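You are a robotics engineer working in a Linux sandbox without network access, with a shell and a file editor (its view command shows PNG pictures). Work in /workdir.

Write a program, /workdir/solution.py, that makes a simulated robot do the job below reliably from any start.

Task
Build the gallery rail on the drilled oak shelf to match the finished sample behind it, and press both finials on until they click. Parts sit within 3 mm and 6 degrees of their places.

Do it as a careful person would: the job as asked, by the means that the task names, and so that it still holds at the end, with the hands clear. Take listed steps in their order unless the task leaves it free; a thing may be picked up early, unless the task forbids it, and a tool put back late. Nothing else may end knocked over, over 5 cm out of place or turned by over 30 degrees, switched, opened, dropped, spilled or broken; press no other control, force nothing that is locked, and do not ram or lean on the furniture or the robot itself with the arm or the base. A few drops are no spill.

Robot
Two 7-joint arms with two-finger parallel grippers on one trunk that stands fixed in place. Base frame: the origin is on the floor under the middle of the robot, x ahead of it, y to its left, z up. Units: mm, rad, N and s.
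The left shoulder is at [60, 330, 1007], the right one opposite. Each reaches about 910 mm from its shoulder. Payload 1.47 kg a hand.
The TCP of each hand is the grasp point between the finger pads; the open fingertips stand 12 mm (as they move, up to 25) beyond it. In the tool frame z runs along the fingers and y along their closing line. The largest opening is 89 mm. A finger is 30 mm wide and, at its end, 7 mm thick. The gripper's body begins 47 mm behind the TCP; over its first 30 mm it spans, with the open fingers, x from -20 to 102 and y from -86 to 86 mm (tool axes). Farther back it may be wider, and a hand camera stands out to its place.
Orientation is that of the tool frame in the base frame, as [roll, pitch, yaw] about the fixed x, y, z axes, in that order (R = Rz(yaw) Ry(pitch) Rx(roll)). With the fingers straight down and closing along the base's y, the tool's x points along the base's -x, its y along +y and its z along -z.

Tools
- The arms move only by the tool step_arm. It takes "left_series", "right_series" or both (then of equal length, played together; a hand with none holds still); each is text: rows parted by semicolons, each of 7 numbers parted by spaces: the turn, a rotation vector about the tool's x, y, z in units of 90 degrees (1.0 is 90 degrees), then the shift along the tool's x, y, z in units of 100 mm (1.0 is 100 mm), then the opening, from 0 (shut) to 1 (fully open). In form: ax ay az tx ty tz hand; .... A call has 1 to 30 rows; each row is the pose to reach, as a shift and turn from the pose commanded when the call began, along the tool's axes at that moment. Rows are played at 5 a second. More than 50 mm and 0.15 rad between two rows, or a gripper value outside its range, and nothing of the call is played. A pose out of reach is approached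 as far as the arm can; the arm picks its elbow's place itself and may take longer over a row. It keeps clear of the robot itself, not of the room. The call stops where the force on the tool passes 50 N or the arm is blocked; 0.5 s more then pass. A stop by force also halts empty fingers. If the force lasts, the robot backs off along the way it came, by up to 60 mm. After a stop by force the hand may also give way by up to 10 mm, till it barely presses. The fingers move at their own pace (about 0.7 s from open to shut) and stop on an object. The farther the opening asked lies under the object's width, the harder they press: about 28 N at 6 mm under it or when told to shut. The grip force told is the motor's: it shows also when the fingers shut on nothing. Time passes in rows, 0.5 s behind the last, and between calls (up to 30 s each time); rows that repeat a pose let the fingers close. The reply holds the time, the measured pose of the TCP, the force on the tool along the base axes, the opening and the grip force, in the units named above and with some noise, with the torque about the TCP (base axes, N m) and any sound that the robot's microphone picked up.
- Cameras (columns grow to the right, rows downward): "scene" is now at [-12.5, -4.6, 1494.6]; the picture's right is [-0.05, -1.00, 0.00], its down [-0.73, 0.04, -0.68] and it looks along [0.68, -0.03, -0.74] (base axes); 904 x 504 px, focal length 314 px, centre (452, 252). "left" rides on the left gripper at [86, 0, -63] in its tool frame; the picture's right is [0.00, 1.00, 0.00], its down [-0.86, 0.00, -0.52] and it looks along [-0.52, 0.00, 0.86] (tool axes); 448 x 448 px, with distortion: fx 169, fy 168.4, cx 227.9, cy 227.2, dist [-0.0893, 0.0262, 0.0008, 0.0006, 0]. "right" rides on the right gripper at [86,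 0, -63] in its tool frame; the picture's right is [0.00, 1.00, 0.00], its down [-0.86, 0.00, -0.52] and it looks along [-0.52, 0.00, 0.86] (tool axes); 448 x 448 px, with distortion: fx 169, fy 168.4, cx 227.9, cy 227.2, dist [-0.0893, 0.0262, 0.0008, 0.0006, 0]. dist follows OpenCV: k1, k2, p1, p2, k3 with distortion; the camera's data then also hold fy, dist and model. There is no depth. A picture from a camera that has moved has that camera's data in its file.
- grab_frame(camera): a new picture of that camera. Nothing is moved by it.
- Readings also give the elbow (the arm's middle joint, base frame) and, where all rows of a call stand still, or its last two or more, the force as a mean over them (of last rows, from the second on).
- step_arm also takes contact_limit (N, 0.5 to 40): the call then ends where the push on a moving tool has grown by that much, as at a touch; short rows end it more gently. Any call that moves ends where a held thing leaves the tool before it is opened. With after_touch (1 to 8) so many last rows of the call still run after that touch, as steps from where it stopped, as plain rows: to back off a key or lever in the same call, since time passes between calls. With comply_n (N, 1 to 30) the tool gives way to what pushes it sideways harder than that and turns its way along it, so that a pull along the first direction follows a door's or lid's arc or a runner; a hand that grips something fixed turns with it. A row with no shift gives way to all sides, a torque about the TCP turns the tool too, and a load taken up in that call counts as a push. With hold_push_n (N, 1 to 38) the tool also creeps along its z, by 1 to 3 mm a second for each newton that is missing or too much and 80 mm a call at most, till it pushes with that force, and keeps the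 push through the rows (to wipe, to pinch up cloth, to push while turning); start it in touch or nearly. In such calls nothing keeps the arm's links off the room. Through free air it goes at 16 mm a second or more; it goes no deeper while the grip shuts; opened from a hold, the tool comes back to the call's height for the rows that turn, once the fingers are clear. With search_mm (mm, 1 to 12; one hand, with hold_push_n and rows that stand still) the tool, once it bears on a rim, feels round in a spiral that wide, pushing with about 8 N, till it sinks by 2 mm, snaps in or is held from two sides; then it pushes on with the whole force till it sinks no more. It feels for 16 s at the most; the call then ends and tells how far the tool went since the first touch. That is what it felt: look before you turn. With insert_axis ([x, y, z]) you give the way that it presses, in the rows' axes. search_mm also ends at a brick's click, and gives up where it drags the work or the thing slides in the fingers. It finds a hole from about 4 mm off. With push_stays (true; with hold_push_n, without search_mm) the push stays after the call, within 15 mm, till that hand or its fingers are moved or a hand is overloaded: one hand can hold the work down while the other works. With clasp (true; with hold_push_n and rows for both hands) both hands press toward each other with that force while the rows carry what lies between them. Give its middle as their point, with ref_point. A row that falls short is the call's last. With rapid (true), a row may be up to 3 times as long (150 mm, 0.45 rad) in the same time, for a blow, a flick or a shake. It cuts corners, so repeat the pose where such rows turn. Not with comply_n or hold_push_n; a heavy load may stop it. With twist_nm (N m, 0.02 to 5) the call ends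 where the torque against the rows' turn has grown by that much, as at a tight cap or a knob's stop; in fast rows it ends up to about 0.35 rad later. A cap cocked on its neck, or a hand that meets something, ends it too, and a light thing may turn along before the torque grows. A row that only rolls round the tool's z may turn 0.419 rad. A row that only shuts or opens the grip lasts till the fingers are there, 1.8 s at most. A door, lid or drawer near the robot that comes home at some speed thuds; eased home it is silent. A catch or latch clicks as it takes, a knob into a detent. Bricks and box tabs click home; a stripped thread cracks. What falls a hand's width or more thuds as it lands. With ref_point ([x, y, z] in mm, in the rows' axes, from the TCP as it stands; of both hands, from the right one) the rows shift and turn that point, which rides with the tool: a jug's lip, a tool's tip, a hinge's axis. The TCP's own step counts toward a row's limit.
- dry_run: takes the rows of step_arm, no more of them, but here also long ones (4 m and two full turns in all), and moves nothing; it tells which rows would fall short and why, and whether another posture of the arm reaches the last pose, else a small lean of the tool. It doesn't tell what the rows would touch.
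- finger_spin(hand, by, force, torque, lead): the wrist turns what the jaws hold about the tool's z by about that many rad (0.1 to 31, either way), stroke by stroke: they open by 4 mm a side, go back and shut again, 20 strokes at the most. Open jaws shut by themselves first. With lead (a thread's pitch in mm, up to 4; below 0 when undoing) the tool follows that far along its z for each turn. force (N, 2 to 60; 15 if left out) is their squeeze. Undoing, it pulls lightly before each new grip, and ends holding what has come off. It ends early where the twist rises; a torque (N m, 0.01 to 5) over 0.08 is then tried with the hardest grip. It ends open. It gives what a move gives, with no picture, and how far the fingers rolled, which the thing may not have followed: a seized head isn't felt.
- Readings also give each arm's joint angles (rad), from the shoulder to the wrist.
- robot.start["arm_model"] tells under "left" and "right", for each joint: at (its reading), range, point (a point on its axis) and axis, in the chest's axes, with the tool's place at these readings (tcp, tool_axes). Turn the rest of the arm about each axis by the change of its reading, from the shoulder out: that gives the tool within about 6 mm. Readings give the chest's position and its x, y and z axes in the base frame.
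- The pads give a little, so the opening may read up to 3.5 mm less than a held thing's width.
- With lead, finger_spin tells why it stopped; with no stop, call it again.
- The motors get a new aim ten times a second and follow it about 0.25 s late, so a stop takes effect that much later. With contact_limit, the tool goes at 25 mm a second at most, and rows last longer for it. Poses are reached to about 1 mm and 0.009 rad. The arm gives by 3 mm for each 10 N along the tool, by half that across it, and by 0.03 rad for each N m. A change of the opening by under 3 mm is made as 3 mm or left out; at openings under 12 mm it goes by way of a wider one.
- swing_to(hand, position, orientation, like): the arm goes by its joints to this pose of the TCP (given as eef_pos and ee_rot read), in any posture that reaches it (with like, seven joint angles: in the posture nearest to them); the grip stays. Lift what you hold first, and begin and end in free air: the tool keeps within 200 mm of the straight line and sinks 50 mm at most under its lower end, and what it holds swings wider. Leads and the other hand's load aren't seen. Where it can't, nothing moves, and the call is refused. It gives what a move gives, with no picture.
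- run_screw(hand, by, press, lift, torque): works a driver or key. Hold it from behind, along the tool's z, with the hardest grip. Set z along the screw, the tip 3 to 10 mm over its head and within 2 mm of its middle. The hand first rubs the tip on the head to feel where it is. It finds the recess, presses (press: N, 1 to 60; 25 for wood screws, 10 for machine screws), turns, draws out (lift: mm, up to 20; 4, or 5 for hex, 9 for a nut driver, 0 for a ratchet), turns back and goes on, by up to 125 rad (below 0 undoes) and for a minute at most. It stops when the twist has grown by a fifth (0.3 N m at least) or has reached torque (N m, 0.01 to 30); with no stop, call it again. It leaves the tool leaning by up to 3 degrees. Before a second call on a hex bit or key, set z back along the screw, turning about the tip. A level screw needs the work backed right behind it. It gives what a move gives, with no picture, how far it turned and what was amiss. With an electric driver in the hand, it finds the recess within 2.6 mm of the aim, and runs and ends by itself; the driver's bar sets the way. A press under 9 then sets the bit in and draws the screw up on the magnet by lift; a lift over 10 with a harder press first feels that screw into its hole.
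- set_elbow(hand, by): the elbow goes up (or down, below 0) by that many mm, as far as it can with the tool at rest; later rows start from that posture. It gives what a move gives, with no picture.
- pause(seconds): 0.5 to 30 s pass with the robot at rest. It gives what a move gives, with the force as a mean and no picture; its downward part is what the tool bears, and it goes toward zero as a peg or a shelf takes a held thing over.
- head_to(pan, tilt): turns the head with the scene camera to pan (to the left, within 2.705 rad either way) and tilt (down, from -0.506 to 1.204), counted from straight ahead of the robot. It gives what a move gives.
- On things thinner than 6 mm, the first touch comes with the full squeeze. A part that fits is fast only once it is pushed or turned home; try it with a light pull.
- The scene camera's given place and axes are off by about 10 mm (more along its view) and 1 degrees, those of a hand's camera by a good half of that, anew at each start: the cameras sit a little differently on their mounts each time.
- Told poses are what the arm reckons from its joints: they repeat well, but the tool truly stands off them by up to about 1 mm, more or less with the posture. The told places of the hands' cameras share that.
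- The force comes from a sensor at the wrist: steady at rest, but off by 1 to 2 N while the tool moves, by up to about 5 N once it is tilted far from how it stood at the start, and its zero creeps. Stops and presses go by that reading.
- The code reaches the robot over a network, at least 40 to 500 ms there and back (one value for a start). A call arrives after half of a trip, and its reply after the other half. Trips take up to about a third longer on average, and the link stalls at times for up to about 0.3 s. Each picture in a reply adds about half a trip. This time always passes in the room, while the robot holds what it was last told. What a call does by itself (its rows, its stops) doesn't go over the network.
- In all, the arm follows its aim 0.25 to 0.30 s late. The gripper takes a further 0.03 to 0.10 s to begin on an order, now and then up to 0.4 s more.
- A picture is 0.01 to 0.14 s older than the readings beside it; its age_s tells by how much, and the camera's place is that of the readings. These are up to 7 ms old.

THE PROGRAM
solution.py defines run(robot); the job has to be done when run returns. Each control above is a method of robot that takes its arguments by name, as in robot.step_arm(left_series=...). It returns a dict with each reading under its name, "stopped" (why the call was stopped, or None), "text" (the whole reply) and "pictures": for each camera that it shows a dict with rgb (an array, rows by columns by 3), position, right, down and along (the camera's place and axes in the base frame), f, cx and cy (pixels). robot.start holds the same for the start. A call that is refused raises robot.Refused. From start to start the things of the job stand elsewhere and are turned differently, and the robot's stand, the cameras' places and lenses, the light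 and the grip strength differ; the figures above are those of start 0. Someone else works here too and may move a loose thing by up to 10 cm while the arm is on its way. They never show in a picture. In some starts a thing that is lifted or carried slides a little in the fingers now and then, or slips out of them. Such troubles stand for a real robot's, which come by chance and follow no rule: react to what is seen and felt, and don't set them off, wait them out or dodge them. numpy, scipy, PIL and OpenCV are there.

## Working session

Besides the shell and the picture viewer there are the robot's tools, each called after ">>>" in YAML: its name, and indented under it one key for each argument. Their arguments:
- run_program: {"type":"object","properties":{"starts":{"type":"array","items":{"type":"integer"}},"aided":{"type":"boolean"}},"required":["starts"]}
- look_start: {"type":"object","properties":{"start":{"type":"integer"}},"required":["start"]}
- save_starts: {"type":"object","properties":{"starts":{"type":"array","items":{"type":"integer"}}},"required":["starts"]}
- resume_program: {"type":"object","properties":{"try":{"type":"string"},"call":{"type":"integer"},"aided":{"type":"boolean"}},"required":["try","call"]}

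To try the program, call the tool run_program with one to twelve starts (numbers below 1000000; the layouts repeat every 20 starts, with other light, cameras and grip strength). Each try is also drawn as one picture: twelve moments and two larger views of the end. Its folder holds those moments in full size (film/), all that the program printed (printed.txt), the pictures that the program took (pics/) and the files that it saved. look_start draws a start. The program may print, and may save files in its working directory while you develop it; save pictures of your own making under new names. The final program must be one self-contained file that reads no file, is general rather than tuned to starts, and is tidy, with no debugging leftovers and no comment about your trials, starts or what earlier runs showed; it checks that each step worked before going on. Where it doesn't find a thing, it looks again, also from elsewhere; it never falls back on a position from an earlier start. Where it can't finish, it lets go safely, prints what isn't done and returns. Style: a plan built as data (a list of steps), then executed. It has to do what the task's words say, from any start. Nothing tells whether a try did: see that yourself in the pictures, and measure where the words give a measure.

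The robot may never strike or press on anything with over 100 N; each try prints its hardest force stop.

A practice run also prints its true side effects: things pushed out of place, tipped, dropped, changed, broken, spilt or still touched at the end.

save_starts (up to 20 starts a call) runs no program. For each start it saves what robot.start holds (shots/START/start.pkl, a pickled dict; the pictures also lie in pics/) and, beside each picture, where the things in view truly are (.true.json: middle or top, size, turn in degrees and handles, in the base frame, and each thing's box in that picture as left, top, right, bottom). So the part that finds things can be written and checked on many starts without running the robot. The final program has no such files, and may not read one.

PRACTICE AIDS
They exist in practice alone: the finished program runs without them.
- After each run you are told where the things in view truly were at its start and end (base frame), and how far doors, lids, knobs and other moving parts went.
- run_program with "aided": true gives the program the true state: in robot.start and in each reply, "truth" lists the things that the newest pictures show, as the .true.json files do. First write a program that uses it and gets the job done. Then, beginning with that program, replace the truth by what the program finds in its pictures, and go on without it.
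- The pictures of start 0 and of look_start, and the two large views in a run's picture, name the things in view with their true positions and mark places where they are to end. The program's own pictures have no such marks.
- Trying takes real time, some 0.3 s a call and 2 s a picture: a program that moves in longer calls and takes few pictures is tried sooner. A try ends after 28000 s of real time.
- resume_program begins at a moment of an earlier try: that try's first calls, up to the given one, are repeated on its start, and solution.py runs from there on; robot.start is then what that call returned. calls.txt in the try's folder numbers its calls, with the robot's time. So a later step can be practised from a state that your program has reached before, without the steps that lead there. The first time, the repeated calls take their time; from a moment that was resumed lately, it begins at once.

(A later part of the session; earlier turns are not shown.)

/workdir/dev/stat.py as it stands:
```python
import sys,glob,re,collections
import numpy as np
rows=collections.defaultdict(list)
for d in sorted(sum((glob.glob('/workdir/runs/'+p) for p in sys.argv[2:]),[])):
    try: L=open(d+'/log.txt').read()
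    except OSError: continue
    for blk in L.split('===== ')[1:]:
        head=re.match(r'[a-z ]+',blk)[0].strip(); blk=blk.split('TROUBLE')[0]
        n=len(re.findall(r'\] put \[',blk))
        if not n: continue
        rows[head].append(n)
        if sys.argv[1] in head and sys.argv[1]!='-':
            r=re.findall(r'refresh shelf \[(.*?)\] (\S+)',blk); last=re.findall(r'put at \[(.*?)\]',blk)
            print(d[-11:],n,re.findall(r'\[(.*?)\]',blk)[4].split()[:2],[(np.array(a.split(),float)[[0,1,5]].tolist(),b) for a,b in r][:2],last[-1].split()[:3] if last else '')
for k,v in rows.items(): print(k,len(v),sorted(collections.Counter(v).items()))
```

```bash
cd /workdir; cat dev/src/70_plan* dev/src/80_work*
```

```text
# ---------------------------------------------------------------- choosing arm, grip and way

Leg = namedtuple("Leg", "cost arm thing grip start goal spot", defaults=[None] * 6)
HOVER, RELAY_COST = 55.0, 2.0


def cheapest(legs):
    return min(legs, key=lambda leg: leg.cost, default=Leg(np.inf))


class Planner(Bench):
    """Finds the easiest way to move a part. A leg is one move with one grip, from where it is to a spot."""

    def crowding(self, tools, thing, width, gap):
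        """How little room the hand has round a thing at each of a stack of tool poses; infinite if it has none."""
        hand = place(tools, np.vstack([corners(box) for box in (*hand_boxes(gap)[:8], *hand_boxes(width))]))
        clear = hand[..., 2] - self.table
        for plank in (other for other in self.others(thing) if not other.kind.round):
            clear = np.minimum(clear, box_distance(place(inv(plank.pose), hand), plank.kind.boxes))
        free = (clear[:, :128].min(axis=1) > 1.2) & (clear[:, 128:].min(axis=1) > 6)
        cost = np.where(free, 0.0, np.inf)
        solid = np.vstack([place(other.pose, other.kind.skin) for other in self.others(thing)])
        coarse = self.clutter[::4, ::4]
        cells = AREA[0] + CELL * 4 * np.argwhere(coarse & ~ndimage.binary_erosion(coarse))
        unknown = np.vstack([np.c_[cells, np.full(len(cells), self.table + height)] for height in (50, 100, 150)])
        for points, least, wanted in ((solid, 1.5, 8.0), (unknown, -np.inf, 12.0)):
            points = points[box_distance(points[:, :2], [np.percentile(tools[:, :2, 3], (0, 100), axis=0)]) < 170]
            if len(points) and free.any():
                in_tool = place(np.float32(inv(tools[free])), np.float32(points))
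                space = box_distance(in_tool, hand_boxes(gap)).min(axis=1)
                cost[free] += np.where(space < least, np.inf, np.minimum(np.maximum(0, 1 - space / wanted) ** 2, 3))
        return cost

    def access(self, thing, spot, ways):
        """For each arm and grip, how awkward it is to hold the thing at a spot, and the tool's best pose for it."""
        tools = standings(spot)[None] @ np.array([way.local for way in ways])[:, None]
        strain = np.array([np.maximum(arm.strain(tools), arm.strain(raised(tools, HOVER))) for arm in self.arms])
        cost = np.where(strain > 1.5, np.inf, strain + [(arm.posture(tools)[2] / 200) ** 2 for arm in self.arms])
        for size in {(way.width, way.gap) for way in ways}:
            chosen = np.isfinite(cost).any(axis=0) & np.array([[(way.width, way.gap) == size] for way in ways])
            if chosen.any():
                cost[:, chosen] += self.crowding(tools[chosen], thing, *size)
        return cost.min(axis=2), tools[np.arange(len(ways)), cost.argmin(axis=2)]

    def legs(self, thing, starts, ways, ends, only=None):
        """The easiest leg from each start to one of the ends, given as (spot, cost of going on from there)."""
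        ends = [(spot, rest) for spot, rest in ends if rest < np.inf]
        if not (ends and ways):
            return [Leg(np.inf)] * len(starts)
        tips = thing.kind is FINIAL and not starts[0].upright and not ends[0][0].rough
        arrivals = [self.access(thing, tipped(spot) if tips else spot, ways) for spot, _ in ends]
        onward = np.array([cost + rest for (cost, _), (_, rest) in zip(arrivals, ends)]) + [way.cost for way in ways]
        found = []
        for start in starts:
            cost, takes = self.access(thing, start, ways)
            cost[[only not in (None, arm) for arm in self.arms]] = np.inf
            total = cost + self.misgiving(takes) + onward
            end, arm, way = np.unravel_index(np.argmin(total), total.shape)
            grip, spot = ways[way]._replace(local=inv(start.pose) @ takes[arm, way]), ends[end][0]
            goal = Thing(thing.kind, None)
            goal.put(arrivals[end][1][arm, way] @ inv(grip.local), spot.carrier)
            found.append(Leg(total.min(), self.arms[arm], thing, grip, start, goal, spot))
        return found

    def misgiving(self, tools):
        """A cost for the tool poses that are much like one at which a grip failed."""
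        return sum(2.0 * (norm((tools - pose)[..., :3, :] * [25, 25, 25, 1], axis=(-2, -1)) < 12)
                   for pose in self.failed_grips)

    def routes(self, thing, starts, goals, relay=True):
        """The first leg of the easiest way to one of the goals, from each of some spots that the thing may have."""
        ends = [(goal, 0.0) for goal in goals if thing.kind is not FINIAL or starts[0].upright]
        stops = self.stops(thing) if relay else []
        if stops:
            ends += [(stop, RELAY_COST + leg.cost) for stop, leg in zip(stops, self.routes(thing, stops, goals, False))]
        return self.legs(thing, starts, fine_grips(thing.kind, starts[0].upright), ends)

    def stops(self, thing):
        """Where a part can be set down on its way, to be taken anew."""
        kind = thing.kind
        if kind is LONG_RAIL:
            height = PEG_BODY + RAIL_HEIGHT * 0.75
            return [Thing(kind, frame((x, 5, height), 90, 1.1), self.shelf) for x in (0, 30, 55)]
        if kind is FINIAL:
            points = np.array([(x, y, self.table) for x in (540, 590) for y in range(-160, 161, 80)])
            return [Thing(kind, frame(point)) for point in points[self.room(points, thing) > 35]]
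        spots = self.free_holes(kind) if kind in PEGS else [
            Thing(kind, frame((18 * np.cos(np.radians(yaw)) ** 2, y, 0), yaw), self.shelf)
            for y in (-72, 0, 72) for yaw in range(0, 360, 30)]
        return [spot for spot in spots if self.is_free(spot, self.others(thing))]

    @staticmethod
    def is_free(spot, things):
        return all(distance(thing, spot) > 6 for thing in things if thing.kind in PARTS)

    def table_spots(self, thing, bed):
        """Roomy spots on the bare table, left, right and midway, for a part on one of its beds, with their costs."""
        yaws, zones = range(0, 360, 30), np.arange(-450, 451, 25)[:36].reshape(3, -1)
        poses = np.array([[[frame((x, y, self.table), yaw) for x in range(535, 760, 20) for y in zone]
                           for zone in zones] for yaw in yaws]) @ bed
        room = self.room(place(poses, thing.kind.skin[::4]), thing).min(axis=-1)
        way = norm(poses[..., :3, 3] - thing.pose[:3, 3], axis=-1)
        cost = np.where(room > 10, 3 * np.maximum(0, 1 - room / 50) ** 2 + way / 500, np.inf)
        cost += np.maximum(0, poses[..., 0, 3] - 620) / 300
        return [(Thing(thing.kind, row[np.argmin(costs)], rough=True), costs.min())
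                for row, costs in zip(poses.reshape(-1, *poses.shape[2:]), cost.reshape(-1, cost.shape[2]))
                if costs.min() < np.inf]

    def table_leg(self, thing, bed, ways, goals, arm=None):
        """The easiest leg onto the bare table, to a spot from where the part can be brought on."""
        ends = self.table_spots(thing, bed)
        spots = [spot for spot, _ in ends]
        if not spots:
            return Leg(np.inf)
        onward = [self.handover(thing, spot)[0] for spot in spots] if spots[0].overturned else \
            self.routes(thing, spots, goals)
        ends = [(spot, cost + min(leg.cost, 15)) for (spot, cost), leg in zip(ends, onward)]
        return self.legs(thing, [Thing(thing.kind, thing.pose, rough=True)], ways, ends, arm)[0]

    def push_leg(self, thing):
        """The easiest way to push a part out of a tight place, to where the fingers get round it."""
        grips, level, legs = rough_grips(thing.kind, thing.bed), thing.pose @ inv(thing.bed), []
        least = {other: min(distance(thing, other), 0) - 2 for other in self.others(thing)}
        for yaw in heading(level[:, 0]) + np.arange(0, 360, 90):
            ahead, ends = frame(level[:3, 3], yaw), []
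            track = [Thing(thing.kind, frame(step * ahead[:3, 0]) @ thing.pose, rough=True)
                     for step in range(0, 131, 10)]
            for count, spot in enumerate(track):
                if spot.middle[0] < 520 or any(distance(spot, other) < least[other] for other in least):
                    break
                if count % 3 == 1:
                    cost = self.access(thing, spot, grips)[0] + [grip.cost for grip in grips]
                    ends.append((spot, np.sort(cost, axis=None)[3] + count / 10))
            legs += self.legs(thing, track[:1], pushing_grips(thing, ahead), ends)
        return cheapest(legs)

    def handover(self, rail, spot):
        """How best to take a rail at a spot so that passing it on turns it upward; the taker's grip; the new bed."""
        found = []
        for (index, giver), yaw in itertools.product(enumerate(self.arms), (0, 180)):
            give, take, turned = passing_grips(spot, giver.sign, yaw)
            if turned[2, 2] > spot.bed[2, 2] + 0.5:
                found.append((Leg(self.access(rail, spot, [give])[0][index, 0], giver, rail, give), take, turned))
        return min(found, key=lambda option: option[0].cost)


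# ---------------------------------------------------------------- handling

ENTRY = {SPINDLE: 10.0, POST: 10.0, SHORT_RAIL: 24.0, LONG_RAIL: 17.0, FINIAL: 10.0}
PAD = np.array([[-15.0, 0, 25], [15, 0, 25]])
FIRM = np.array([0.6, 0.8, 0.6, 0.3, 0.7, 0.3])
SLACK = np.array([3.0, 0.8, 3.0, 1.0, 2.5, 0.3])
WIGGLES = [(1, 0), (-1, 1), (-1, -1), (1, -1)]
RETRIES = np.vstack([(0, 0), 2 * RING[::8], (0, 0), 2 * RING[4::8], 3.6 * RING[::3]])
NEST, ROLLS = 10.0, range(-35, 36, 5)


class Handler(Planner):
    """Takes, carries, puts down and presses."""
    origin = None

    def check_base(self, arm, thing, view):
        """Measures anew what a thing stands on; if the hand hides too much of it, from further back."""
        base, here = thing.carrier, arm.aim
        if not self.refresh_base(base, [view], thing.middle):
            arm.travel(frame((0, 0, 30) + 90 * arm.inward) @ here, self.relief())
            if not self.refresh_base(base, [arm.look()], thing.middle):
                raise Trouble(f"the {base.kind.name} is not where it was")
            arm.travel(here, self.relief())

    # ------------------------------------------------------------ taking

    def pick(self, arm, thing, grip):
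        kind = thing.kind
        self.use(arm)
        away = -(thing.pose @ grip.local)[:3, 2] if thing.rough and kind is FINIAL else UP
        hover = frame(HOVER * away) @ thing.pose @ grip.local
        extra = max(0, arm.shortfall(hover, self.relief(), FULL_GAP))
        arm.travel(raised(hover, extra), self.floor, FULL_GAP)
        view = arm.look()
        if thing.carrier:
            self.check_base(arm, thing, view)
        if not (thing.pegged or thing.rough or self.refresh(thing, [view])):
            self.things.remove(thing)
            raise Trouble(f"the {kind.name} is not where it was")
        goal = thing.pose @ grip.local
        above = max(thing.corners[:, 2].max() - place(goal, PAD)[:, 2].min(), 0) + (8 if thing.rough else 4)
        arm.follow([arm.aim], grip.gap, rest=2)
        arm.follow([frame(HOVER * away) @ goal, frame((above + 8) * away) @ goal], stride=20)
        arm.settle(frame(above * away) @ goal, PAD.mean(axis=0), 0.6)
        if not self.close_on(arm, goal, away, grip, 7.0 if thing.rough else 3.5):
            self.things.remove(thing)
            self.failed_grips.append(goal)
            raise Trouble(f"the fingers did not get hold of the {kind.name}")
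        self.origin = Thing(kind, thing.local, thing.carrier)
        arm.take(thing)
        if thing.rough:
            out = (25 if away is UP else HOVER) * away + 3 * UP
            if not arm.follow([frame(out) @ arm.aim], stride=5, contact_limit=10):
                raise Trouble(f"the {kind.name} is caught")
        else:
            arm.follow([raised(arm.aim, 4), raised(arm.aim, 14)])

    @staticmethod
    def close_on(arm, goal, away, grip, slack):
        """Goes the last bit to a grip and shuts the fingers; tells whether they met the part and nothing else."""
        if not arm.follow([frame(away * (away @ (goal - arm.pose)[:3, 3])) @ arm.aim], stride=5, contact_limit=6):
            note("touched at", away @ (arm.pose - goal)[:3, 3], arm.force)  #D
            if away @ (arm.pose - goal)[:3, 3] > slack:
                return False
            arm.follow([frame(1.5 * away) @ arm.aim])
        arm.grip(0)
        note("gripped", arm.opening, arm.force, steps_of(inv(goal) @ arm.pose))  #D
        return (grip.width - 2.5 if slack < 5 else 4) < arm.opening < grip.width + 6

    def lookout(self, arm, near):
        """A pose like the given one and near it, in which the load hangs low over bare table."""
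        thing = arm.load
        shifts = np.array([(x, y, 0) for x in range(-312, 97, 12) for y in range(-240, 241, 12)], float)
        poses = np.tile(near, (len(shifts), 1, 1))
        poses[:, :3, 3] += shifts
        poses[:, 2, 3] += arm.shortfall(poses, self.relief()) + 1
        eyes, points = (poses @ arm.mount)[:, None, :3, 3], place(poses @ thing.local, thing.kind.skin[::7])
        behind = eyes + (points - eyes) * (eyes[..., 2:] - self.table) / (eyes - points)[..., 2:]
        room = self.room(np.concatenate([behind, points], axis=1), thing)
        cost = norm(shifts, axis=1) + 2 * poses[:, 2, 3] + 100 * arm.strain(poses)
        cost += 3 * np.maximum(0, poses[:, 0, 3] - 760)
        return poses[np.argmin(cost + 25 * np.maximum(0, 16 - room).mean(axis=1))]

    def check_load(self, arm, goal, doubtful):
        """Looks at the held part against bare table near its goal, to learn how it sits in the fingers.

        A peg seen from its end shows little of its tilt, and a finial none, so there a poor fit is no ground for doubt.
        """
        thing, kind = arm.load, arm.load.kind
        if kind is FINIAL and arm.slid:
            raise Trouble("the finial has shifted in the fingers")
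        arm.travel(self.lookout(arm, goal.pose @ inv(thing.local)), self.relief())
        if arm.slid:
            arm.rise(SLIDE)
        view, others = arm.look(), self.others(thing)
        pads = view.tool @ frame((0, 0, fingertip(kind.width) - 9))
        pose, share = fit(thing, [view], others, FIRM, pads)
        note("in hand", steps_of(inv(pads) @ pose @ inv(thing.pose) @ pads), share, "at", thing.middle)  #D
        end_on = kind.round and unit(view.camera[:3, 3] - thing.middle) @ thing.pose[:3, 2] > 0.93
        if kind is not FINIAL and (arm.slid or (doubtful or share < 0.7) and not end_on):
            swivels = [0] if kind.round else np.arange(-2, 3) * 600 / np.ptp(kind.corners[:, 0])
            guesses = [pads @ frame(lean=swivel) @ inv(pads) @ raised(thing.pose, -slide)
                       for slide in (-5, 0, 6, 12, 18) for swivel in swivels]
            other, better = best_fit(kind, guesses, [view], others, SLACK, pivot=pads)
            note("in hand, slack", steps_of(inv(pads) @ other @ inv(thing.pose) @ pads), better)  #D
            if better > max(share + 0.15 * (not arm.slid), 0.65):
                pose, share = other, better
        if share > 0.4:
            thing.put(pose, arm)
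        elif not kind.round:
            raise Trouble(f"the {kind.name} does not sit in the fingers as it should")
        arm.slid = False
        return view

    # ------------------------------------------------------------ putting

    def aim_at(self, arm, goal, entry, doubtful):
        """Measures load and goal anew, and leaves the load hanging over the goal."""
        thing = arm.load
        view = self.check_load(arm, goal, doubtful)
        arm.travel(raised(goal.pose @ inv(thing.local), entry + 30), self.relief())
        if goal.carrier:
            self.check_base(arm, goal, arm.look())
        arm.tare()
        if thing.kind in PEGS:
            self.gauge_peg(arm, goal, view)

    def gauge_peg(self, arm, goal, view):
        """Touches the top beside the hole, which tells how far the peg's foot hangs down."""
        peg, entry = arm.load, ENTRY[arm.load.kind]
        aside = 8 * unit((goal.carrier.middle - goal.middle) * [1, 1, 0])
        arm.follow([frame(aside + (0, 0, entry + 10)) @ goal.pose @ inv(peg.local)], rest=2)
        if arm.touch(24) and not arm.slid:
            error = peg.pose[2, 3] - goal.pose[2, 3] - entry
            note("flat off by", error)  #D
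            peg.put(raised(peg.pose, -error), arm)
            if abs(error) > 2:
                seen = Thing(peg.kind, view.tool @ peg.local)
                foot = frame(seen.pose[:3, 3] - entry * seen.pose[:3, 2], tool_angles(view.tool)[0])
                pose, share = fit(seen, [view], self.others(peg), SLACK * [1, 1, 0.03, 1, 1, 1], foot)
                note("in hand, pinned", steps_of(inv(foot) @ pose @ inv(seen.pose) @ foot), share)  #D
                peg.local = inv(view.tool) @ pose if share > 0.65 else peg.local
        arm.rise(goal.pose[2, 3] + entry + 6 - peg.pose[2, 3])

    @staticmethod
    def seat(arm, goal, entry):
        """Lowers the load, going where a chamfer pushes it; tells whether it went all the way down."""
        height, play = entry + 4, 1.2 if arm.load.kind in PEGS else 4
        for count, wiggle in enumerate(2 * WIGGLES):
            if not arm.touch(height + 7) or arm.slid:
                break
            height, push = arm.load.pose[2, 3] - goal.pose[2, 3], arm.force - arm.zero
            note("put at", steps_of(inv(goal.pose) @ arm.load.pose), arm.opening)  #D
            if height < play:
                return height > -play
            entered = height < entry - 0.9
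            drag = DRIFT * push[2] * arm.inward[:2]
            deflected = norm(push[:2] - drag) > 0.2 * push[2] + 0.2 and norm(push[:2]) > 0.25 * push[2]
            if not (entered or deflected and count < 2):
                break
            arm.follow([frame((*(unit(push[:2]) if deflected else wiggle), 3)) @ arm.aim], rest=1)
        return False

    def put_down(self, arm, goal, entry):
        """Brings the load onto its place; entry is the height above it at which pins and holes first meet."""
        thing = arm.load
        for attempt, shift in enumerate(RETRIES):
            if attempt % 4 == 0 or arm.slid:
                self.aim_at(arm, goal, entry, attempt > 0)
            if arm.slid:
                continue
            key = place(thing.local, np.array([[0, 0, thing.kind.foot]]))[0]
            pose = frame((*shift, entry + 4)) @ goal.pose @ inv(thing.local)
            arm.settle(pose, key, 0.4 if entry else 2, 0.15 if thing.kind is LONG_RAIL else 0.4)
            note("put", np.array(shift), "from", steps_of(inv(goal.pose) @ thing.pose))  #D
            if self.seat(arm, goal, entry):
                return
            height = thing.pose[2, 3] - goal.pose[2, 3]
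            arm.slid |= not -4 < height < entry + 3
            arm.rise(max(entry + 6 - height, 6))
        raise Trouble(f"the {thing.kind.name} would not go onto its place")

    def let_go(self, arm, spot, gap):
        thing, arm.load = arm.load, None
        thing.local, thing.carrier, thing.rough = spot.local, spot.carrier, spot.rough
        arm.aim[2, 3] = arm.pose[2, 3]
        arm.grip(gap)
        arm.rise(45)

    def lay(self, arm, above):
        """Lowers the load from a pose just over the table until it touches, and lets go."""
        thing = arm.load
        arm.travel(above, self.relief())
        arm.rise(-35, stride=2, contact_limit=3)
        self.let_go(arm, Thing(thing.kind, thing.pose, rough=True), arm.opening + OPEN_BY)

    def unload(self, arm):
        """Gets a hand empty and clear: a peg goes back into its hole, else it is laid on the table like any part."""
        with suppress(Trouble):
            if arm.holding and self.origin.pegged:
                self.put_down(arm, self.origin, ENTRY[arm.load.kind])
                self.let_go(arm, self.origin, arm.opening + OPEN_BY)
        with suppress(Trouble):
            if arm.holding:
                pose = arm.taken_at @ frame(lean=25 * self.origin.pegged)
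                pose[:3, 3] = min(arm.aim[0, 3], 600), arm.aim[1, 3], self.table
                self.lay(arm, self.lookout(arm, pose))
        if arm.load:
            self.things.remove(arm.load)
            arm.load = None
        with suppress(Trouble):
            if not arm.parked:
                arm.grip(arm.gap or arm.opening + OPEN_BY)
                arm.rise(50)
                arm.park(self.floor)

    def withdraw(self):
        for arm in sorted(self.arms, key=lambda arm: arm.parked):
            self.unload(arm)

    def push(self, arm, start, shift):
        """Lowers the shut fingers beside a part and moves them along, no harder than a loose part needs."""
        self.use(arm)
        arm.travel(raised(start, HOVER), self.floor, 0)
        if arm.follow([start], stride=5, contact_limit=4):
            arm.follow([frame(shift + 8 * unit(shift)) @ start], stride=4, contact_limit=4)
            arm.follow([frame(-3 * unit(shift)) @ arm.aim])
        arm.rise(HOVER)

    def pass_over(self, giver, taker, grip):
        """Passes a rail from one hand to the other, which comes at it from a quarter turn further round."""
        rail = giver.load
        giver.travel(tool((580, 0, self.floor + 50), roll=-45 * giver.sign), self.relief())
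        goal = rail.pose @ grip.local
        taker.travel(goal @ frame((0, 0, -60)), self.floor, grip.gap)
        if not self.close_on(taker, goal, -goal[:3, 2], grip, 3.5):
            taker.grip(grip.gap)
            taker.follow([goal @ frame((0, 0, -60))])
            self.use(giver)
            raise Trouble(f"the {rail.kind.name} could not be passed to the other hand")
        taker.take(rail)
        giver.load = None
        giver.grip(giver.opening + OPEN_BY)
        giver.follow([giver.aim @ frame((0, 0, -60))])
        self.use(taker)

    # ------------------------------------------------------------ pressing

    def bear_on(self, thing, point, poses, gap, most):
        """Presses down on a point of a thing with the fingertips, until it clicks or the push has grown to most.

        Tells whether it clicked, and how far above their pose the fingers stayed.
        """
        ways = [Grip(pose, (roll / 25) ** 2, gap, gap + 20) for roll, pose in zip(ROLLS, poses)]
        cost, poses = self.access(thing, Thing(FINIAL, frame(point)), ways)
        index = np.unravel_index(np.argmin(cost + [way.cost for way in ways]), cost.shape)
        if cost[index] == np.inf:
            raise Trouble(f"the {thing.kind.name} cannot be reached to press on it")
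        arm, pose = self.arms[index[0]], poses[index]
        self.use(arm)
        arm.travel(raised(pose, 30), self.floor, gap)
        arm.settle(raised(pose, 12), PAD.mean(axis=0), 0.8)
        arm.tare()
        push, clicked, moving = 0.0, False, True
        while moving and not clicked and push < most and arm.pose[2, 3] > pose[2, 3] - 12:
            drift, step = (arm.pose - pose)[:3, 3] * [1, 1, 0], 3 if push < 36 else 1.5
            shift = step * (DRIFT * arm.inward * (push > 1) - UP) - 0.5 * drift
            moving = arm.follow([frame(shift) @ arm.aim], rest=2) and arm.aim[2, 3] > pose[2, 3] - 60
            push = (arm.force - arm.zero)[2]
            clicked = any(sound in arm.reply.get("heard", "") for sound in ("snap", "click"))
            note("press", tool_angles(pose), arm.aim[:3, 3] - pose[:3, 3], arm.pose[:3, 3] - pose[:3, 3], arm.force - arm.zero, arm.opening)  #D
        height = arm.pose[2, 3] - pose[2, 3]
        arm.follow([raised(pose, max(height, 0) + 2)], stride=10)
        arm.follow([raised(pose, 40)], 30)
        return clicked, height

    def click_on(self, finial):
        """Presses on a finial with its top nested between the fingertips; tells whether it clicked.

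        Slanted fingers are set a little short, or they would push the post over outward.
        """
        poses = [tool((0, -np.sign(roll), 15), 0, 0, roll) @ frame((0, 0, -7 - fingertip(NEST))) for roll in ROLLS]
        return self.bear_on(finial, finial.pose[:3, 3], poses, NEST, 44)[0]

    def tamp(self, rail, point):
        """Presses on a rail's top with the edge of the shut fingers; tells how far it stands proud."""
        poses = [tool(0, 0, 0, roll) @ frame((0, -7 * np.sign(roll), -fingertip(0))) for roll in ROLLS]
        return self.bear_on(rail, point, poses, 0, 7)[1]
```

```bash
cd /workdir; cat dev/src/90_run*; cat dev/shim.py; cat dev/make.sh; cat dev/lg.sh
```

```text
# ---------------------------------------------------------------- the job

MOVES, MISHAPS = 70, 14


class Step:
    """Something to do for one of some goals on the shelf. Steps of one stage may be done in any order."""

    def __init__(self, stage, text, action, goals):
        self.stage, self.text, self.action, self.goals = stage, text, action, goals
        self.kind, self.thing, self.setbacks = goals[0].kind, None, 0


class Builder(Handler):
    """Works through a plan, and picks up again after a mishap."""
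    plan = ()

    @property
    def todo(self):
        return [step for step in self.plan if step.thing not in self.things]

    @property
    def stage(self):
        return [step for step in self.todo if step.stage == self.todo[0].stage]

    @property
    def unplaced(self):
        return [thing for thing in self.things if thing.kind in PARTS and all(thing is not s.thing for s in self.plan)]

    def goals_for(self, kind):
        return [goal for step in self.todo if step.kind is kind for goal in step.goals]

    def build(self, plan):
        self.plan, mishaps, stocked = plan, 0, True
        for _ in range(MOVES):
            if not self.todo or mishaps > MISHAPS:
                return
            try:
                if not stocked:
                    seats = [step.goals[0] for step in self.stage if step.action is Builder.bring]
                    self.take_stock((0, 40, -40)[(mishaps - 1) % 3], seats)
                    stocked = True
                checkpoint(self)  #D
                self.advance()
            except Trouble as trouble:
                print(f"Mishap: {trouble}.")
                note("TROUBLE", trouble)  #D
                mishaps, stocked = mishaps + 1, False
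                self.withdraw()

    def advance(self):
        """Makes the most urgent move that there is a way for."""
        needed = [thing for thing in self.unplaced if any(thing.kind is step.kind for step in self.stage)]
        moves = [(Builder.clear_away, thing) for thing in self.unplaced if thing.rough and self.doubt(thing) < 0.15]
        moves += [(step.action, step) for step in self.stage]
        moves += [(Builder.turn_over, thing) for thing in needed if thing.overturned and not thing.rough]
        moves += [(move, thing) for move in (Builder.clear_away, Builder.push_out) for thing in needed
                  if not thing.pegged]
        if not any(move(self, subject) for move, subject in moves):
            raise Trouble(f"no way to {self.todo[0].text}")

    def bring(self, step):
        """Brings a part to the step's goal, or one leg nearer to it."""
        things = [thing for thing in self.unplaced if thing.kind is step.kind and not (thing.rough or thing.overturned)]
        leg = Leg(np.inf)
        for relay in (False, True):
            for thing in things if leg.cost > RELAY_COST else ():
                in_the_way = [other for other in self.unplaced if other is not thing]
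                goals = [goal for goal in step.goals if self.is_free(goal, in_the_way)]
                leg = cheapest([leg] + self.routes(thing, readings(thing), goals, relay))
        if leg.cost == np.inf:
            return False
        report(step.text, leg)  #D
        arm, thing = leg.arm, leg.thing
        met = [step for step in self.stage if step.kind is thing.kind and same_place(step.goals[0], leg.spot)]
        thing.put(leg.start.pose, thing.carrier)
        self.pick(arm, thing, leg.grip)
        self.put_down(arm, leg.goal, ENTRY[thing.kind] if met or thing.kind in PEGS else 0.0)
        self.let_go(arm, leg.spot, leg.grip.gap)
        if thing.kind.round and thing.carrier:
            arm.grip(FULL_GAP)
            if not self.is_there(thing, [arm.look()]):
                self.things.remove(thing)
                raise Trouble(f"the {thing.kind.name} did not stay where it was put")
        for step in met:
            step.thing = thing
        return True

    def press(self, step):
        finial = next(thing for thing in self.things if thing.kind is FINIAL and same_place(thing, step.goals[0]))
        if not self.click_on(finial):
            raise Trouble("a finial did not click")
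        step.thing = finial
        return True

    def bed_in(self, step):
        """Presses a rail down at the step's spot. A long rail that stays proud is laid anew, then from the table."""
        spot, = step.goals
        laying = min((other for other in self.plan if other.kind is step.kind and other.action is Builder.bring),
                     key=lambda other: norm(other.thing.middle - spot.middle))
        height = self.tamp(laying.thing, spot.pose[:3, 3] + RAIL_HEIGHT * UP)
        if height < -7:
            self.things.remove(laying.thing)
            raise Trouble(f"the {step.kind.name} is not where it was laid")
        if height > 2.5:
            if step.kind is LONG_RAIL:
                step.setbacks += 1
                laying.thing.rough, laying.thing = step.setbacks % 2 == 0, None
            raise Trouble(f"the {step.kind.name} stands proud")
        step.thing = laying.thing
        return True

    def clear_away(self, thing):
        """Lays a part on a roomy spot of the bare table."""
        ways = rough_grips(thing.kind, thing.bed)
        cost, takes = self.access(thing, Thing(thing.kind, thing.pose, rough=True), ways)
        cost = (cost + self.misgiving(takes)).min(axis=0) + [way.cost for way in ways]
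        ways = [ways[index] for index in np.argsort(cost)[:24] if cost[index] < np.inf]
        leg = self.table_leg(thing, thing.bed, ways, self.goals_for(thing.kind)) if ways else Leg(np.inf)
        if leg.cost < np.inf:
            report("clear away", leg)  #D
            thing.rough = True
            self.pick(leg.arm, thing, leg.grip)
            self.lay_out(leg)
        return leg.cost < np.inf

    def push_out(self, thing):
        """Pushes a part away from whatever keeps the fingers off it."""
        leg = self.push_leg(thing)
        if leg.cost < np.inf:
            report("push out", leg)  #D
            self.push(leg.arm, thing.pose @ leg.grip.local, leg.spot.middle - thing.middle)
            self.find_again(thing, leg.spot)
        return leg.cost < np.inf

    def turn_over(self, rail):
        """Gives a rail that lies on its side or back a quarter turn."""
        leg, grip, bed = self.handover(rail, rail)
        if leg.cost < np.inf:
            note("===== turn over", leg.arm.side, rail.pose[2, :3], leg.cost)  #D
            taker = next(arm for arm in self.arms if arm is not leg.arm)
            self.pick(leg.arm, rail, leg.grip)
            self.pass_over(leg.arm, taker, grip)
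            self.lay_out(self.table_leg(rail, bed, [grip], self.goals_for(rail.kind), taker))
        return leg.cost < np.inf

    def lay_out(self, leg):
        """Ends a leg onto the table, and measures the part there."""
        if leg.cost == np.inf:
            raise Trouble("there is no room on the table")
        self.lay(leg.arm, raised(leg.goal.pose @ inv(leg.thing.local), 15))
        self.find_again(leg.thing, leg.spot)

    def find_again(self, thing, spot):
        """Measures a part that was left at about a spot."""
        self.things.remove(thing)
        there = spot.pose @ inv(spot.bed)
        score, thing = self.examine(thing.kind, np.r_[there[:3, 3], heading(there[:, 0]), 0])
        note("laid", score, thing.middle, thing.pose[2, :3], thing.rough)  #D
        if thing.rough:
            raise Trouble(f"the {thing.kind.name} did not stay where it was left")
        self.things.append(thing)


def make_plan(bench):
    """Pegs first, from the far end toward the rack; the short rails lie under the long one's laps."""
    def goals(kind, *poses):
        return [Thing(kind, pose, bench.shelf) for pose in poses]

    plan = []
    for hole in sorted(SHELF.holes, key=lambda hole: -norm(place(bench.shelf.pose, hole[None]) - bench.rack.middle)):
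        kind = POST if hole[0] < 0 and abs(hole[1]) > 150 else SPINDLE
        plan.append(Step(1, f"stand a {kind.name}", Builder.bring, goals(kind, frame(hole))))
    for y in (-180, 180):
        plan.append(Step(2, "lay a short rail", Builder.bring, goals(SHORT_RAIL, frame((0, y, PEG_BODY)))))
    either_way = [frame((-62, 0, PEG_BODY), yaw) for yaw in (90, -90)]
    plan.append(Step(3, "lay the long rail", Builder.bring, goals(LONG_RAIL, *either_way)))
    for y in (144, -144):
        plan.append(Step(4, "press the long rail down", Builder.bed_in, goals(LONG_RAIL, frame((-62, y, PEG_BODY)))))
    for stage, y in ((5, -180), (7, 180)):
        seat = goals(FINIAL, frame((-62, y, PEG_BODY + RAIL_HEIGHT)))
        plan.append(Step(stage, "set a finial on its post", Builder.bring, seat))
        plan.append(Step(stage + 1, "press a finial home", Builder.press, seat))
    for y in (180, -180):
        plan.append(Step(9, "press a short rail down", Builder.bed_in, goals(SHORT_RAIL, frame((40, y, PEG_BODY)))))
    return plan


def run(robot):
    robot = _Log(robot)  #D
    builder = Builder(robot)
    try:
        builder.survey()
        builder.build(make_plan(builder))
    except Exception as error:
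        print(f"The gallery rail is not finished: {error}.")
        import traceback; traceback.print_exc()  #D
    builder.withdraw()
    robot.dump()  #D
    for step in builder.todo:
        print(f"Not done: {step.text}.")


# ======================= dev shim =======================
import pickle as _pk, time as _time
np.set_printoptions(precision=2, suppress=True, linewidth=170)
class _Log:
    def __init__(s, robot):
        s._r = robot; s.start = robot.start; s.Refused = robot.Refused; s.n = 0; s.last = robot.start; s.calls = 0; s.truth = robot.start.get('truth'); s.moves=[]
    def __getattr__(s, name):
        f = getattr(s._r, name)
        def g(**kw):
            if name == 'step_arm' and s.__dict__.get('drop_in') is not None and 'contact_limit' not in kw:
                key = [k for k in kw if k.endswith('series')][0]; rows = kw[key].split('; ')
                if float(rows[-1].split()[-1]) > 0.01: s.drop_in = None
                elif len(rows) > s.drop_in:
                    n, s.drop_in = s.drop_in, None; gap = (s.last[key[:-6] + 'opening'] + 5) / 88.7
                    rows = rows[:n] + [rows[n].rsplit(' ', 1)[0] + ' %.3f' % gap] * 2 + rows[n:n + 3]
                    rows += [rows[-1]] * 2
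                    kw = {key: '; '.join(rows[:30])}; note('   DEV DROP after row', n)
                else: s.drop_in -= len(rows)
            d = f(**kw); s.calls += 1
            if d.get('truth') is not None: s.truth = d['truth']
            if name == 'grab_frame':
                st = {k: v for k, v in s.last.items() if k not in ('pictures', 'truth', 'arm_model')}
                _pk.dump({'pictures': d['pictures'], 'state': st, 'truth': d.get('truth'), 'calls': s.calls}, open('v%03d.pkl' % s.n, 'wb')); s.n += 1
            elif 'left_eef_pos' in d:
                s.last = d
                s.moves.append((s.calls, name, kw, {k: v for k, v in d.items() if k not in ('pictures', 'arm_model')}))
                extra = {k: v for k, v in d.items() if not k.startswith(('left', 'right', 'chest', 'head', 'time', 'text', 'pictures', 'truth', 'stop'))}
                if extra: note('   extra', extra)
                if d['stopped'] and 'as much as was asked' not in d['stopped']: note('   STOP', d['stopped'][:90])
            return d
        return g
    def dump(s): _pk.dump(s.moves, open('moves.pkl', 'wb'))
_LOG=[None]
_oi=_Log.__init__
def _ni(s,r): _oi(s,r); _LOG[0]=s
_Log.__init__=_ni
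def note(*a):
    L=_LOG[0]
    a=[('%.2f'%x if isinstance(x,(float,np.floating)) else x) for x in a]
    if L is None: print(*a); return
    with open('log.txt','a') as f: print('[c%d v%d t%.0f]'%(L.calls,L.n,L.last['time']),*a,file=f)
def _kinds(): return {k.name:k for k in (SPINDLE,POST,FINIAL,SHORT_RAIL,LONG_RAIL,SHELF,RACK)}
def checkpoint(b):
    L=_LOG[0]
    if L is None: return
    objs=list(b.arms)+list(b.things)
    class P(_pk.Pickler):
        def persistent_id(s,o):
            if isinstance(o,(Turned,Plank)): return ('kind',o.name)
            if isinstance(o,_Log): return ('robot',0)
            if isinstance(o,type) and o.__name__ in ('Arm','Thing','Builder','View','Step'): return ('class',o.__name__)
            if o in (Builder.bring, Builder.press, Builder.bed_in) if callable(o) and not isinstance(o,type) else False: return ('action',o.__name__)
            return None
        def reducer_override(s,o):
            if isinstance(o,(Arm,Thing,Builder,View,Step)):
                d=dict(o.__dict__)
                if 'reply' in d: d['reply']={k:v for k,v in d['reply'].items() if k not in ('pictures','truth')}
                import copyreg
                return (copyreg._reconstructor,(type(o),object,None),d)
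            return NotImplemented
    with open('ck%04d.pkl'%(L.calls+getattr(L,'base',0) if 'base' in L.__dict__ else L.calls),'wb') as f: P(f).dump(b)
def restore(path,robot):
    class U(_pk.Unpickler):
        def persistent_load(s,p):
            return _kinds()[p[1]] if p[0]=='kind' else robot if p[0]=='robot' else getattr(Builder,p[1]) if p[0]=='action' else globals()[p[1]]
    b=U(open(path,'rb')).load()
    if isinstance(robot,_Log):
        robot.calls=int(path[-8:-4]); robot.last=max((a.reply for a in b.arms),key=lambda r:r['time'])
    return b
def bare_arm(robot,side):
    S0=_pk.load(open('/workdir/shots/0/start.pkl','rb')); real=robot.start
    robot.start=S0; a=Arm(robot,side); robot.start=real
    a.read(robot.pause(seconds=0.5)); a.aim=a.pose; a.gap=0
    return a
def true_near(arm):
    T=arm.robot.grab_frame(camera=arm.side)['truth']; T=T['things'] if isinstance(T,dict) else T
    t=min([t for t in T if 'shelf' not in t['name']],key=lambda t:np.linalg.norm(np.array(t['centre'])-arm.pose[:3,3]))
    return '%s %s tilt %s rel %s shelf %s'%(t['name'],t['centre'],t['tilt'],np.array(t['centre'])-arm.pose[:3,3],T[0]['centre'])

def truth_of(robot):
    T=robot.truth; return T['things'] if isinstance(T,dict) else T

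def report(text,leg):
    note("=====",text,"%.2f"%leg.cost,leg.arm.side,leg.thing.middle,tool_angles(leg.thing.pose@leg.grip.local),"grip",leg.grip.local[:3,3],leg.grip.gap,"->",leg.goal.middle,tool_angles(leg.goal.pose@leg.grip.local))
#!/bin/bash
cd /workdir
if [ "$1" = final ]; then cat dev/src/*.py | grep -v '#D$' > solution.py; else cat dev/src/*.py dev/shim.py $1 > solution.py; fi
python -c "import ast;ast.parse(open('solution.py').read())" && wc -l solution.py
#!/bin/bash
# lg.sh dir from to [exclude]
grep -v "refresh \(rack\|shelf\|long\|short\)\|there?\| touch \|flat off\|press \[${4:+\\|$4}" $1/log.txt | awk -v a=$2 -v b=$3 '{c=substr($1,3)+0; if(c>=a&&c<=b)print}' | sed 's/  */ /g' | cut -c1-190
```

```bash
cd /workdir; ls runs | tail -14; for s in 209 215 217 203 201 206 214 219; do echo "== $s"; d=$(ls -d runs/033*$s); awk '/===== lay the long/{p=1} /===== set a finial/{p=0} p' $d/log.txt | grep "=====\|put at\|TROUBLE\|put \[" | sed 's/  */ /g' | cut -c1-150 | tail -9; done
```

```text
032_start68
032_start94
033_start201
033_start202
033_start203
033_start204
033_start206
033_start207
033_start209
033_start210
033_start214
033_start215
033_start217
033_start219
== 209
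[c645 v132 t1040] TROUBLE no way to lay the long rail
[c669 v141 t1079] TROUBLE no way to lay the long rail
[c693 v150 t1116] TROUBLE no way to lay the long rail
[c717 v159 t1154] TROUBLE no way to lay the long rail
[c741 v168 t1192] TROUBLE no way to lay the long rail
[c765 v177 t1230] TROUBLE no way to lay the long rail
[c789 v186 t1269] TROUBLE no way to lay the long rail
[c813 v195 t1307] TROUBLE no way to lay the long rail
[c837 v204 t1345] TROUBLE no way to lay the long rail
== 215
[c779 v161 t1339] TROUBLE no way to lay the long rail
[c803 v170 t1379] TROUBLE no way to lay the long rail
[c827 v179 t1419] TROUBLE no way to lay the long rail
[c851 v188 t1459] TROUBLE no way to lay the long rail
[c875 v197 t1499] TROUBLE no way to lay the long rail
[c899 v206 t1538] TROUBLE no way to lay the long rail
[c923 v215 t1579] TROUBLE no way to lay the long rail
[c947 v224 t1619] TROUBLE no way to lay the long rail
[c971 v233 t1659] TROUBLE no way to lay the long rail
== 217
[c432 v80 t833] ===== lay the long rail 0.21 right [595.1 152.51 747.09] [78.43 14.94 0.03] grip [-6.49 -0. 30.12] 36.00 -> [682.62 39.95 813.81] [89.
[c452 v83 t865] put [0. 0.] from [-0.38 -0.15 21.08 -0.12 -0.12 -0.1 ]
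[c454 v83 t870] put at [ 0.01 -0.31 4.84 -0.12 -0.63 0.01] 20.00
[c457 v83 t874] put at [ 0.32 -0.92 3.92 0.1 -0.46 -0.22] 20.00
[c470 v83 t896] TROUBLE the long rail stands proud
[c494 v92 t933] ===== lay the long rail 0.26 left [682.75 40.18 813.81] [-89.93 0.07 0.1 ] grip [-0. -0. 27.09] 36.00 -> [682.75 40.18 813.81] [-89.93
[c512 v95 t964] put [0. 0.] from [-0.1 -0.06 20.6 0.07 0.28 0.05]
[c516 v95 t973] put at [-0.43 -0.13 0.2 0.06 0.4 0.05] 20.00
== 203
[c467 v82 t807] ===== lay the long rail 1.73 left [551.82 -8.35 748.12] [-100.23 34.84 -0.01] grip [78.11 0. 31.16] 36.00 -> [790.78 5.42 814.77] [-81
[c484 v85 t836] put [0. 0.] from [ 0.33 -0.08 20.49 0.11 -0.15 0.04]
[c486 v85 t842] put at [ 0.3 -0.78 1.82 -0.03 0.02 -0.14] 20.10
[c501 v85 t868] TROUBLE the long rail stands proud
[c525 v94 t905] ===== lay the long rail 1.49 left [790.33 5.72 814.77] [-81.45 45. 0.12] grip [79.14 0. 30.35] 36.00 -> [790.33 5.72 814.77] [-81.45 4
[c547 v97 t942] put [0. 0.] from [-0.3 0.03 20.47 0.03 -0.18 0. ]
[c549 v97 t948] put at [-0.34 -0.75 4.88 -0.09 0.05 -0.05] 20.10
[c552 v97 t952] put at [-0.35 -1.26 0.26 -0.01 0.11 -0.01] 20.10
== 201
[c445 v81 t733] put [0. 0.] from [ 0.4 0.12 21.21 0.01 -0.08 -0.01]
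[c447 v81 t738] put at [ 0.38 -0.23 10.21 -0.05 -0.08 -0.01] 20.00
[c450 v81 t741] put at [ 0.18 -1.57 10.22 0.07 -0.08 -0.07] 20.00
[c453 v81 t746] put at [ 1.28 0.07 7.21 -0.05 -0.08 -0.07] 20.00
[c456 v81 t749] put at [ 0.38 -0.13 7.01 -0.05 -0.08 -0.07] 20.00
[c459 v81 t753] put at [-0.82 -1.03 7.62 -0.05 -0.08 -0.01] 20.00
[c462 v81 t757] put at [-0.32 -1.93 7.72 -0.05 -0.08 -0.01] 20.00
[c465 v81 t760] put at [ 0.28 -0.93 7.51 -0.05 -0.08 -0.01] 20.00
[c468 v81 t765] put at [-0.53 0.31 0.11 0.07 -0.08 -0.01] 20.00
== 206
[c436 v80 t834] ===== lay the long rail 0.26 left [570.25 -10.92 746.73] [-94.92 -0.11 -0.02] grip [-0. -0. 27.09] 36.00 -> [683.76 40. 813.55] [-89.7
[c451 v83 t858] put [0. 0.] from [ 0.11 0.21 20.74 0.03 0.03 -0.05]
[c453 v83 t865] put at [-0.35 0.16 0.14 0.03 0.03 -0.16] 20.00
== 214
[c504 v96 t947] ===== lay the long rail 3.20 left [564.18 -7.37 747.83] [-98.09 45.08 -0.01] grip [115.14 -0. 30.35] 36.00 -> [828.32 14.04 814.6 ] [-
[c521 v99 t982] put [0. 0.] from [ 0.33 0.18 20.58 0.03 -0.05 0.14]
[c523 v99 t986] put at [-0.01 0.36 16.5 -0.01 0.01 0.02] 19.90
[c529 v99 t993] put [2. 0.] from [-0.54 -1.61 20.85 -0.09 -0.17 -0.13]
[c531 v99 t999] put at [-0.38 -1.14 0.76 -0.09 0.24 -0.24] 19.90
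== 219
[c432 v78 t756] ===== lay the long rail 0.28 left [571.75 -15.99 747.33] [-87.26 15.13 -0. ] grip [ 6.49 0. 30.12] 36.00 -> [682.96 -10.04 813.87] [-9
[c451 v81 t786] put [0. 0.] from [-0.17 -0.11 20.59 0.09 0.01 0.05]
[c453 v81 t790] put at [-0.72 -0.75 10.84 0.15 0.47 -0.07] 20.00
[c456 v81 t795] put at [-1.03 -1.83 9.9 0.04 0.13 0.07] 20.00
[c459 v81 t799] put at [ 0.48 -0.11 7.06 0.04 -0.27 -0.04] 20.00
[c462 v81 t805] put at [-0.4 0.7 0.05 0.04 -0.33 -0.04] 20.00
```

```bash
cd /workdir; for s in 209 215 ; do echo "== $s"; d=$(ls -d runs/033*$s); awk '/===== lay the long/{p=1} /no way/{p=0} p' $d/log.txt | grep "=====\|put at\|TROUBLE\|put \[\|press\|touch" | sed 's/  */ /g' | cut -c1-170 | head -40; done; python dev/stat.py - 'runs/0[23][0-9]*' 2>&1 | tail -20; grep -h -A400 "===== lay the long" runs/02[3-9]*/log.txt runs/03*/log.txt | awk '/===== lay the long/{p=1} /===== set a fin|===== stand|===== lay a short|press/{if(p&&last)print last; p=0; last=""} p&&/put at/{last=$0}' | sed 's/  */ /g; s/\[ /[/g' | awk '{print $8, $10}' | sort -n | tr '\n' ';'
```

```text
== 209
[c459 v75 t743] ===== lay the long rail 0.25 left [604.97 -53.67 747.48] [-80.61 14.93 0.02] grip [ 6.49 0. 30.12] 36.00 -> [683.29 -10.66 814.29] [-89.71 15. -0.01]
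[c475 v78 t769] put [0. 0.] from [-0.35 -0.33 20.86 -0.01 0.07 -0.14]
[c477 v78 t775] touch -17.20 [-0.5 0.6 2.2] [-0.14, -0.09, 0.03]
[c477 v78 t775] put at [-0.94 -0.49 3.74 -0.13 0.64 -0.22] 20.00
[c483 v78 t786] press [-0. 0. 0.] [0.08 0.1 9. ] [ 0.04 -0.3 8.05] [0. 0.1 0. ] 0.00
[c484 v78 t787] press [-0. 0. 0.] [0.06 0.25 6. ] [-0.16 -0.5 5.35] [-0.2 0.1 0. ] 0.00
[c485 v78 t788] press [-0. 0. 0.] [0.13 0.5 3. ] [0.14 0.9 2.35] [-0.3 -0.1 -0.1] 0.00
[c486 v78 t790] press [-0. 0. 0.] [0.06 0.05 0. ] [ 0.04 -0.2 0.45] [0.1 0.4 2. ] 0.00
[c487 v78 t791] press [-0. 0. 0.] [-0.73 0.4 -3. ] [-0.16 0.2 0.25] [0.2 0. 5.7] 0.00
[c488 v78 t792] press [-0. 0. 0.] [-1.43 0.54 -6. ] [-0.16 0.2 0.15] [0. 0.1 8.8] 0.00
[c496 v78 t807] press [-0. 0. 0.] [-0.2 -0.24 9. ] [-0.5 0.59 8.9 ] [-0.3 -0.2 0.2] 0.00
[c497 v78 t808] press [-0. 0. 0.] [ 0.05 -0.54 6. ] [-0.5 -0.41 6. ] [ 0.1 -0.3 0.2] 0.00
[c498 v78 t810] press [-0. 0. 0.] [ 0.3 -0.33 3. ] [0.6 0.59 5.9 ] [-1. 0. 3.8] 0.00
[c499 v78 t811] press [-0. 0. 0.] [-0.78 -0.84 -0. ] [0.1 0.59 5.7 ] [-0.9 0.3 7. ] 0.00
[c501 v78 t813] TROUBLE the long rail stands proud
== 215
[c653 v131 t1133] ===== lay the long rail 0.31 left [559.99 92.5 747.28] [-99.95 0.2 -0.01] grip [-0. 0. 27.09] 36.00 -> [693.54 95.61 813.62] [-88.55 0.06 -0.11]
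[c671 v134 t1161] put [0. 0.] from [-0.34 -0.13 20.26 0.1 -0.01 0.07]
[c673 v134 t1164] touch -5.00 [ 0.3 -0.5 2.4] [-0.51, 0.01, 0.03]
[c673 v134 t1164] put at [-0.08 0.48 15.26 0.16 0.33 0.07] 20.00
[c676 v134 t1168] touch -2.80 [-0.1 -0.1 2.4] [-0.52, -0.04, 0.02]
[c676 v134 t1168] put at [-0.09 -1.02 14.06 0.16 0.28 0.07] 20.00
[c679 v134 t1173] touch -4.10 [ 0. -0.5 2.5] [-0.56, -0.02, 0.01]
[c679 v134 t1173] put at [ 0.96 -0.19 11.76 -0.13 0.22 0.07] 20.00
[c682 v134 t1178] touch -9.80 [-0.9 0.1 4.1] [0.13, -0.05, -0.03]
[c682 v134 t1178] put at [ 0.44 0.52 3.86 -0.13 -0.53 -0.04] 20.00
[c688 v134 t1190] press [-0. 0. 0.] [0.28 0.08 9. ] [0.14 0.14 7.27] [ 0.2 -0.1 -0.1] 0.00
[c689 v134 t1191] press [-0. 0. 0.] [0.21 0.01 6. ] [0.24 0.04 4.67] [ 0. -0.1 -0.2] 0.00
[c690 v134 t1192] press [-0. 0. 0.] [ 0.09 -0.02 3. ] [ 0.34 -0.06 1.87] [ 0.1 -0.1 0. ] 0.00
[c691 v134 t1194] press [-0. 0. 0.] [-0.07 0.01 0. ] [ 0.04 -0.26 0.87] [0.2 0.4 2.5] 0.00
[c692 v134 t1195] press [-0. 0. 0.] [-0.9 0.25 -3. ] [ 0.14 -0.06 0.77] [-0.4 -0.3 5.7] 0.00
[c693 v134 t1196] press [-0. 0. 0.] [-1.77 0.4 -6. ] [ 0.04 -0.06 0.67] [-0.4 0. 9.5] 0.00
[c701 v134 t1211] press [-10. 0. 5.] [-0.03 -0.09 9. ] [-0.25 0.18 8.97] [0. 0.1 0.2] 0.00
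[c702 v134 t1212] press [-10. 0. 5.] [ 0.1 -0.18 6. ] [-0.05 0.08 5.97] [-0.2 0.4 2. ] 0.00
[c703 v134 t1214] press [-10. 0. 5.] [-0.62 -0.55 3. ] [-0.15 0.28 5.87] [0.5 0.6 3.4] 0.00
[c704 v134 t1215] press [-10. 0. 5.] [-1.29 -1.02 0. ] [-0.45 0.08 5.77] [0.8 1.2 6.5] 0.00
[c705 v134 t1216] press [-10. 0. 5.] [-1.8 -1.39 -3. ] [-0.25 0.28 5.67] [-0.5 0.7 10. ] 0.00
[c707 v134 t1219] TROUBLE the long rail stands proud
-1.75 0.05;-0.43 -0.01;-0.33 -0.07;-0.26 0.26;-0.15 0.05;-0.06 0.27;-0.04 -0.08;-0.04 -0.35;-0.04 0.24;-0.01 0.3;0.05 -0.33;0.06 0.08;0.11 -0.08;0.14 -0.02;0.14 0.01;0.14 0.03;0.2 0.4;0.26 0.11;0.3 -0.13;0.31 0.24;0.35 -0.05;0.51 -0.12;0.65 0.29;0.76 0.24;1.59 -0.;1.6 0.39;1.68 0.43;1.77 0.52;1.82 0.02;1.9 0.24;2.1 0.03;2.21 0.17;2.63 -0.37;2.85 -0.34;2.88 0.31;3.12 -0.46;3.2 -0.33;3.24 -0.02;3.3 0.03;3.41 -0.18;3.74 0.64;3.86 -0.53;3.86 0.28;3.92 -0.46;3.93 0.45;
```

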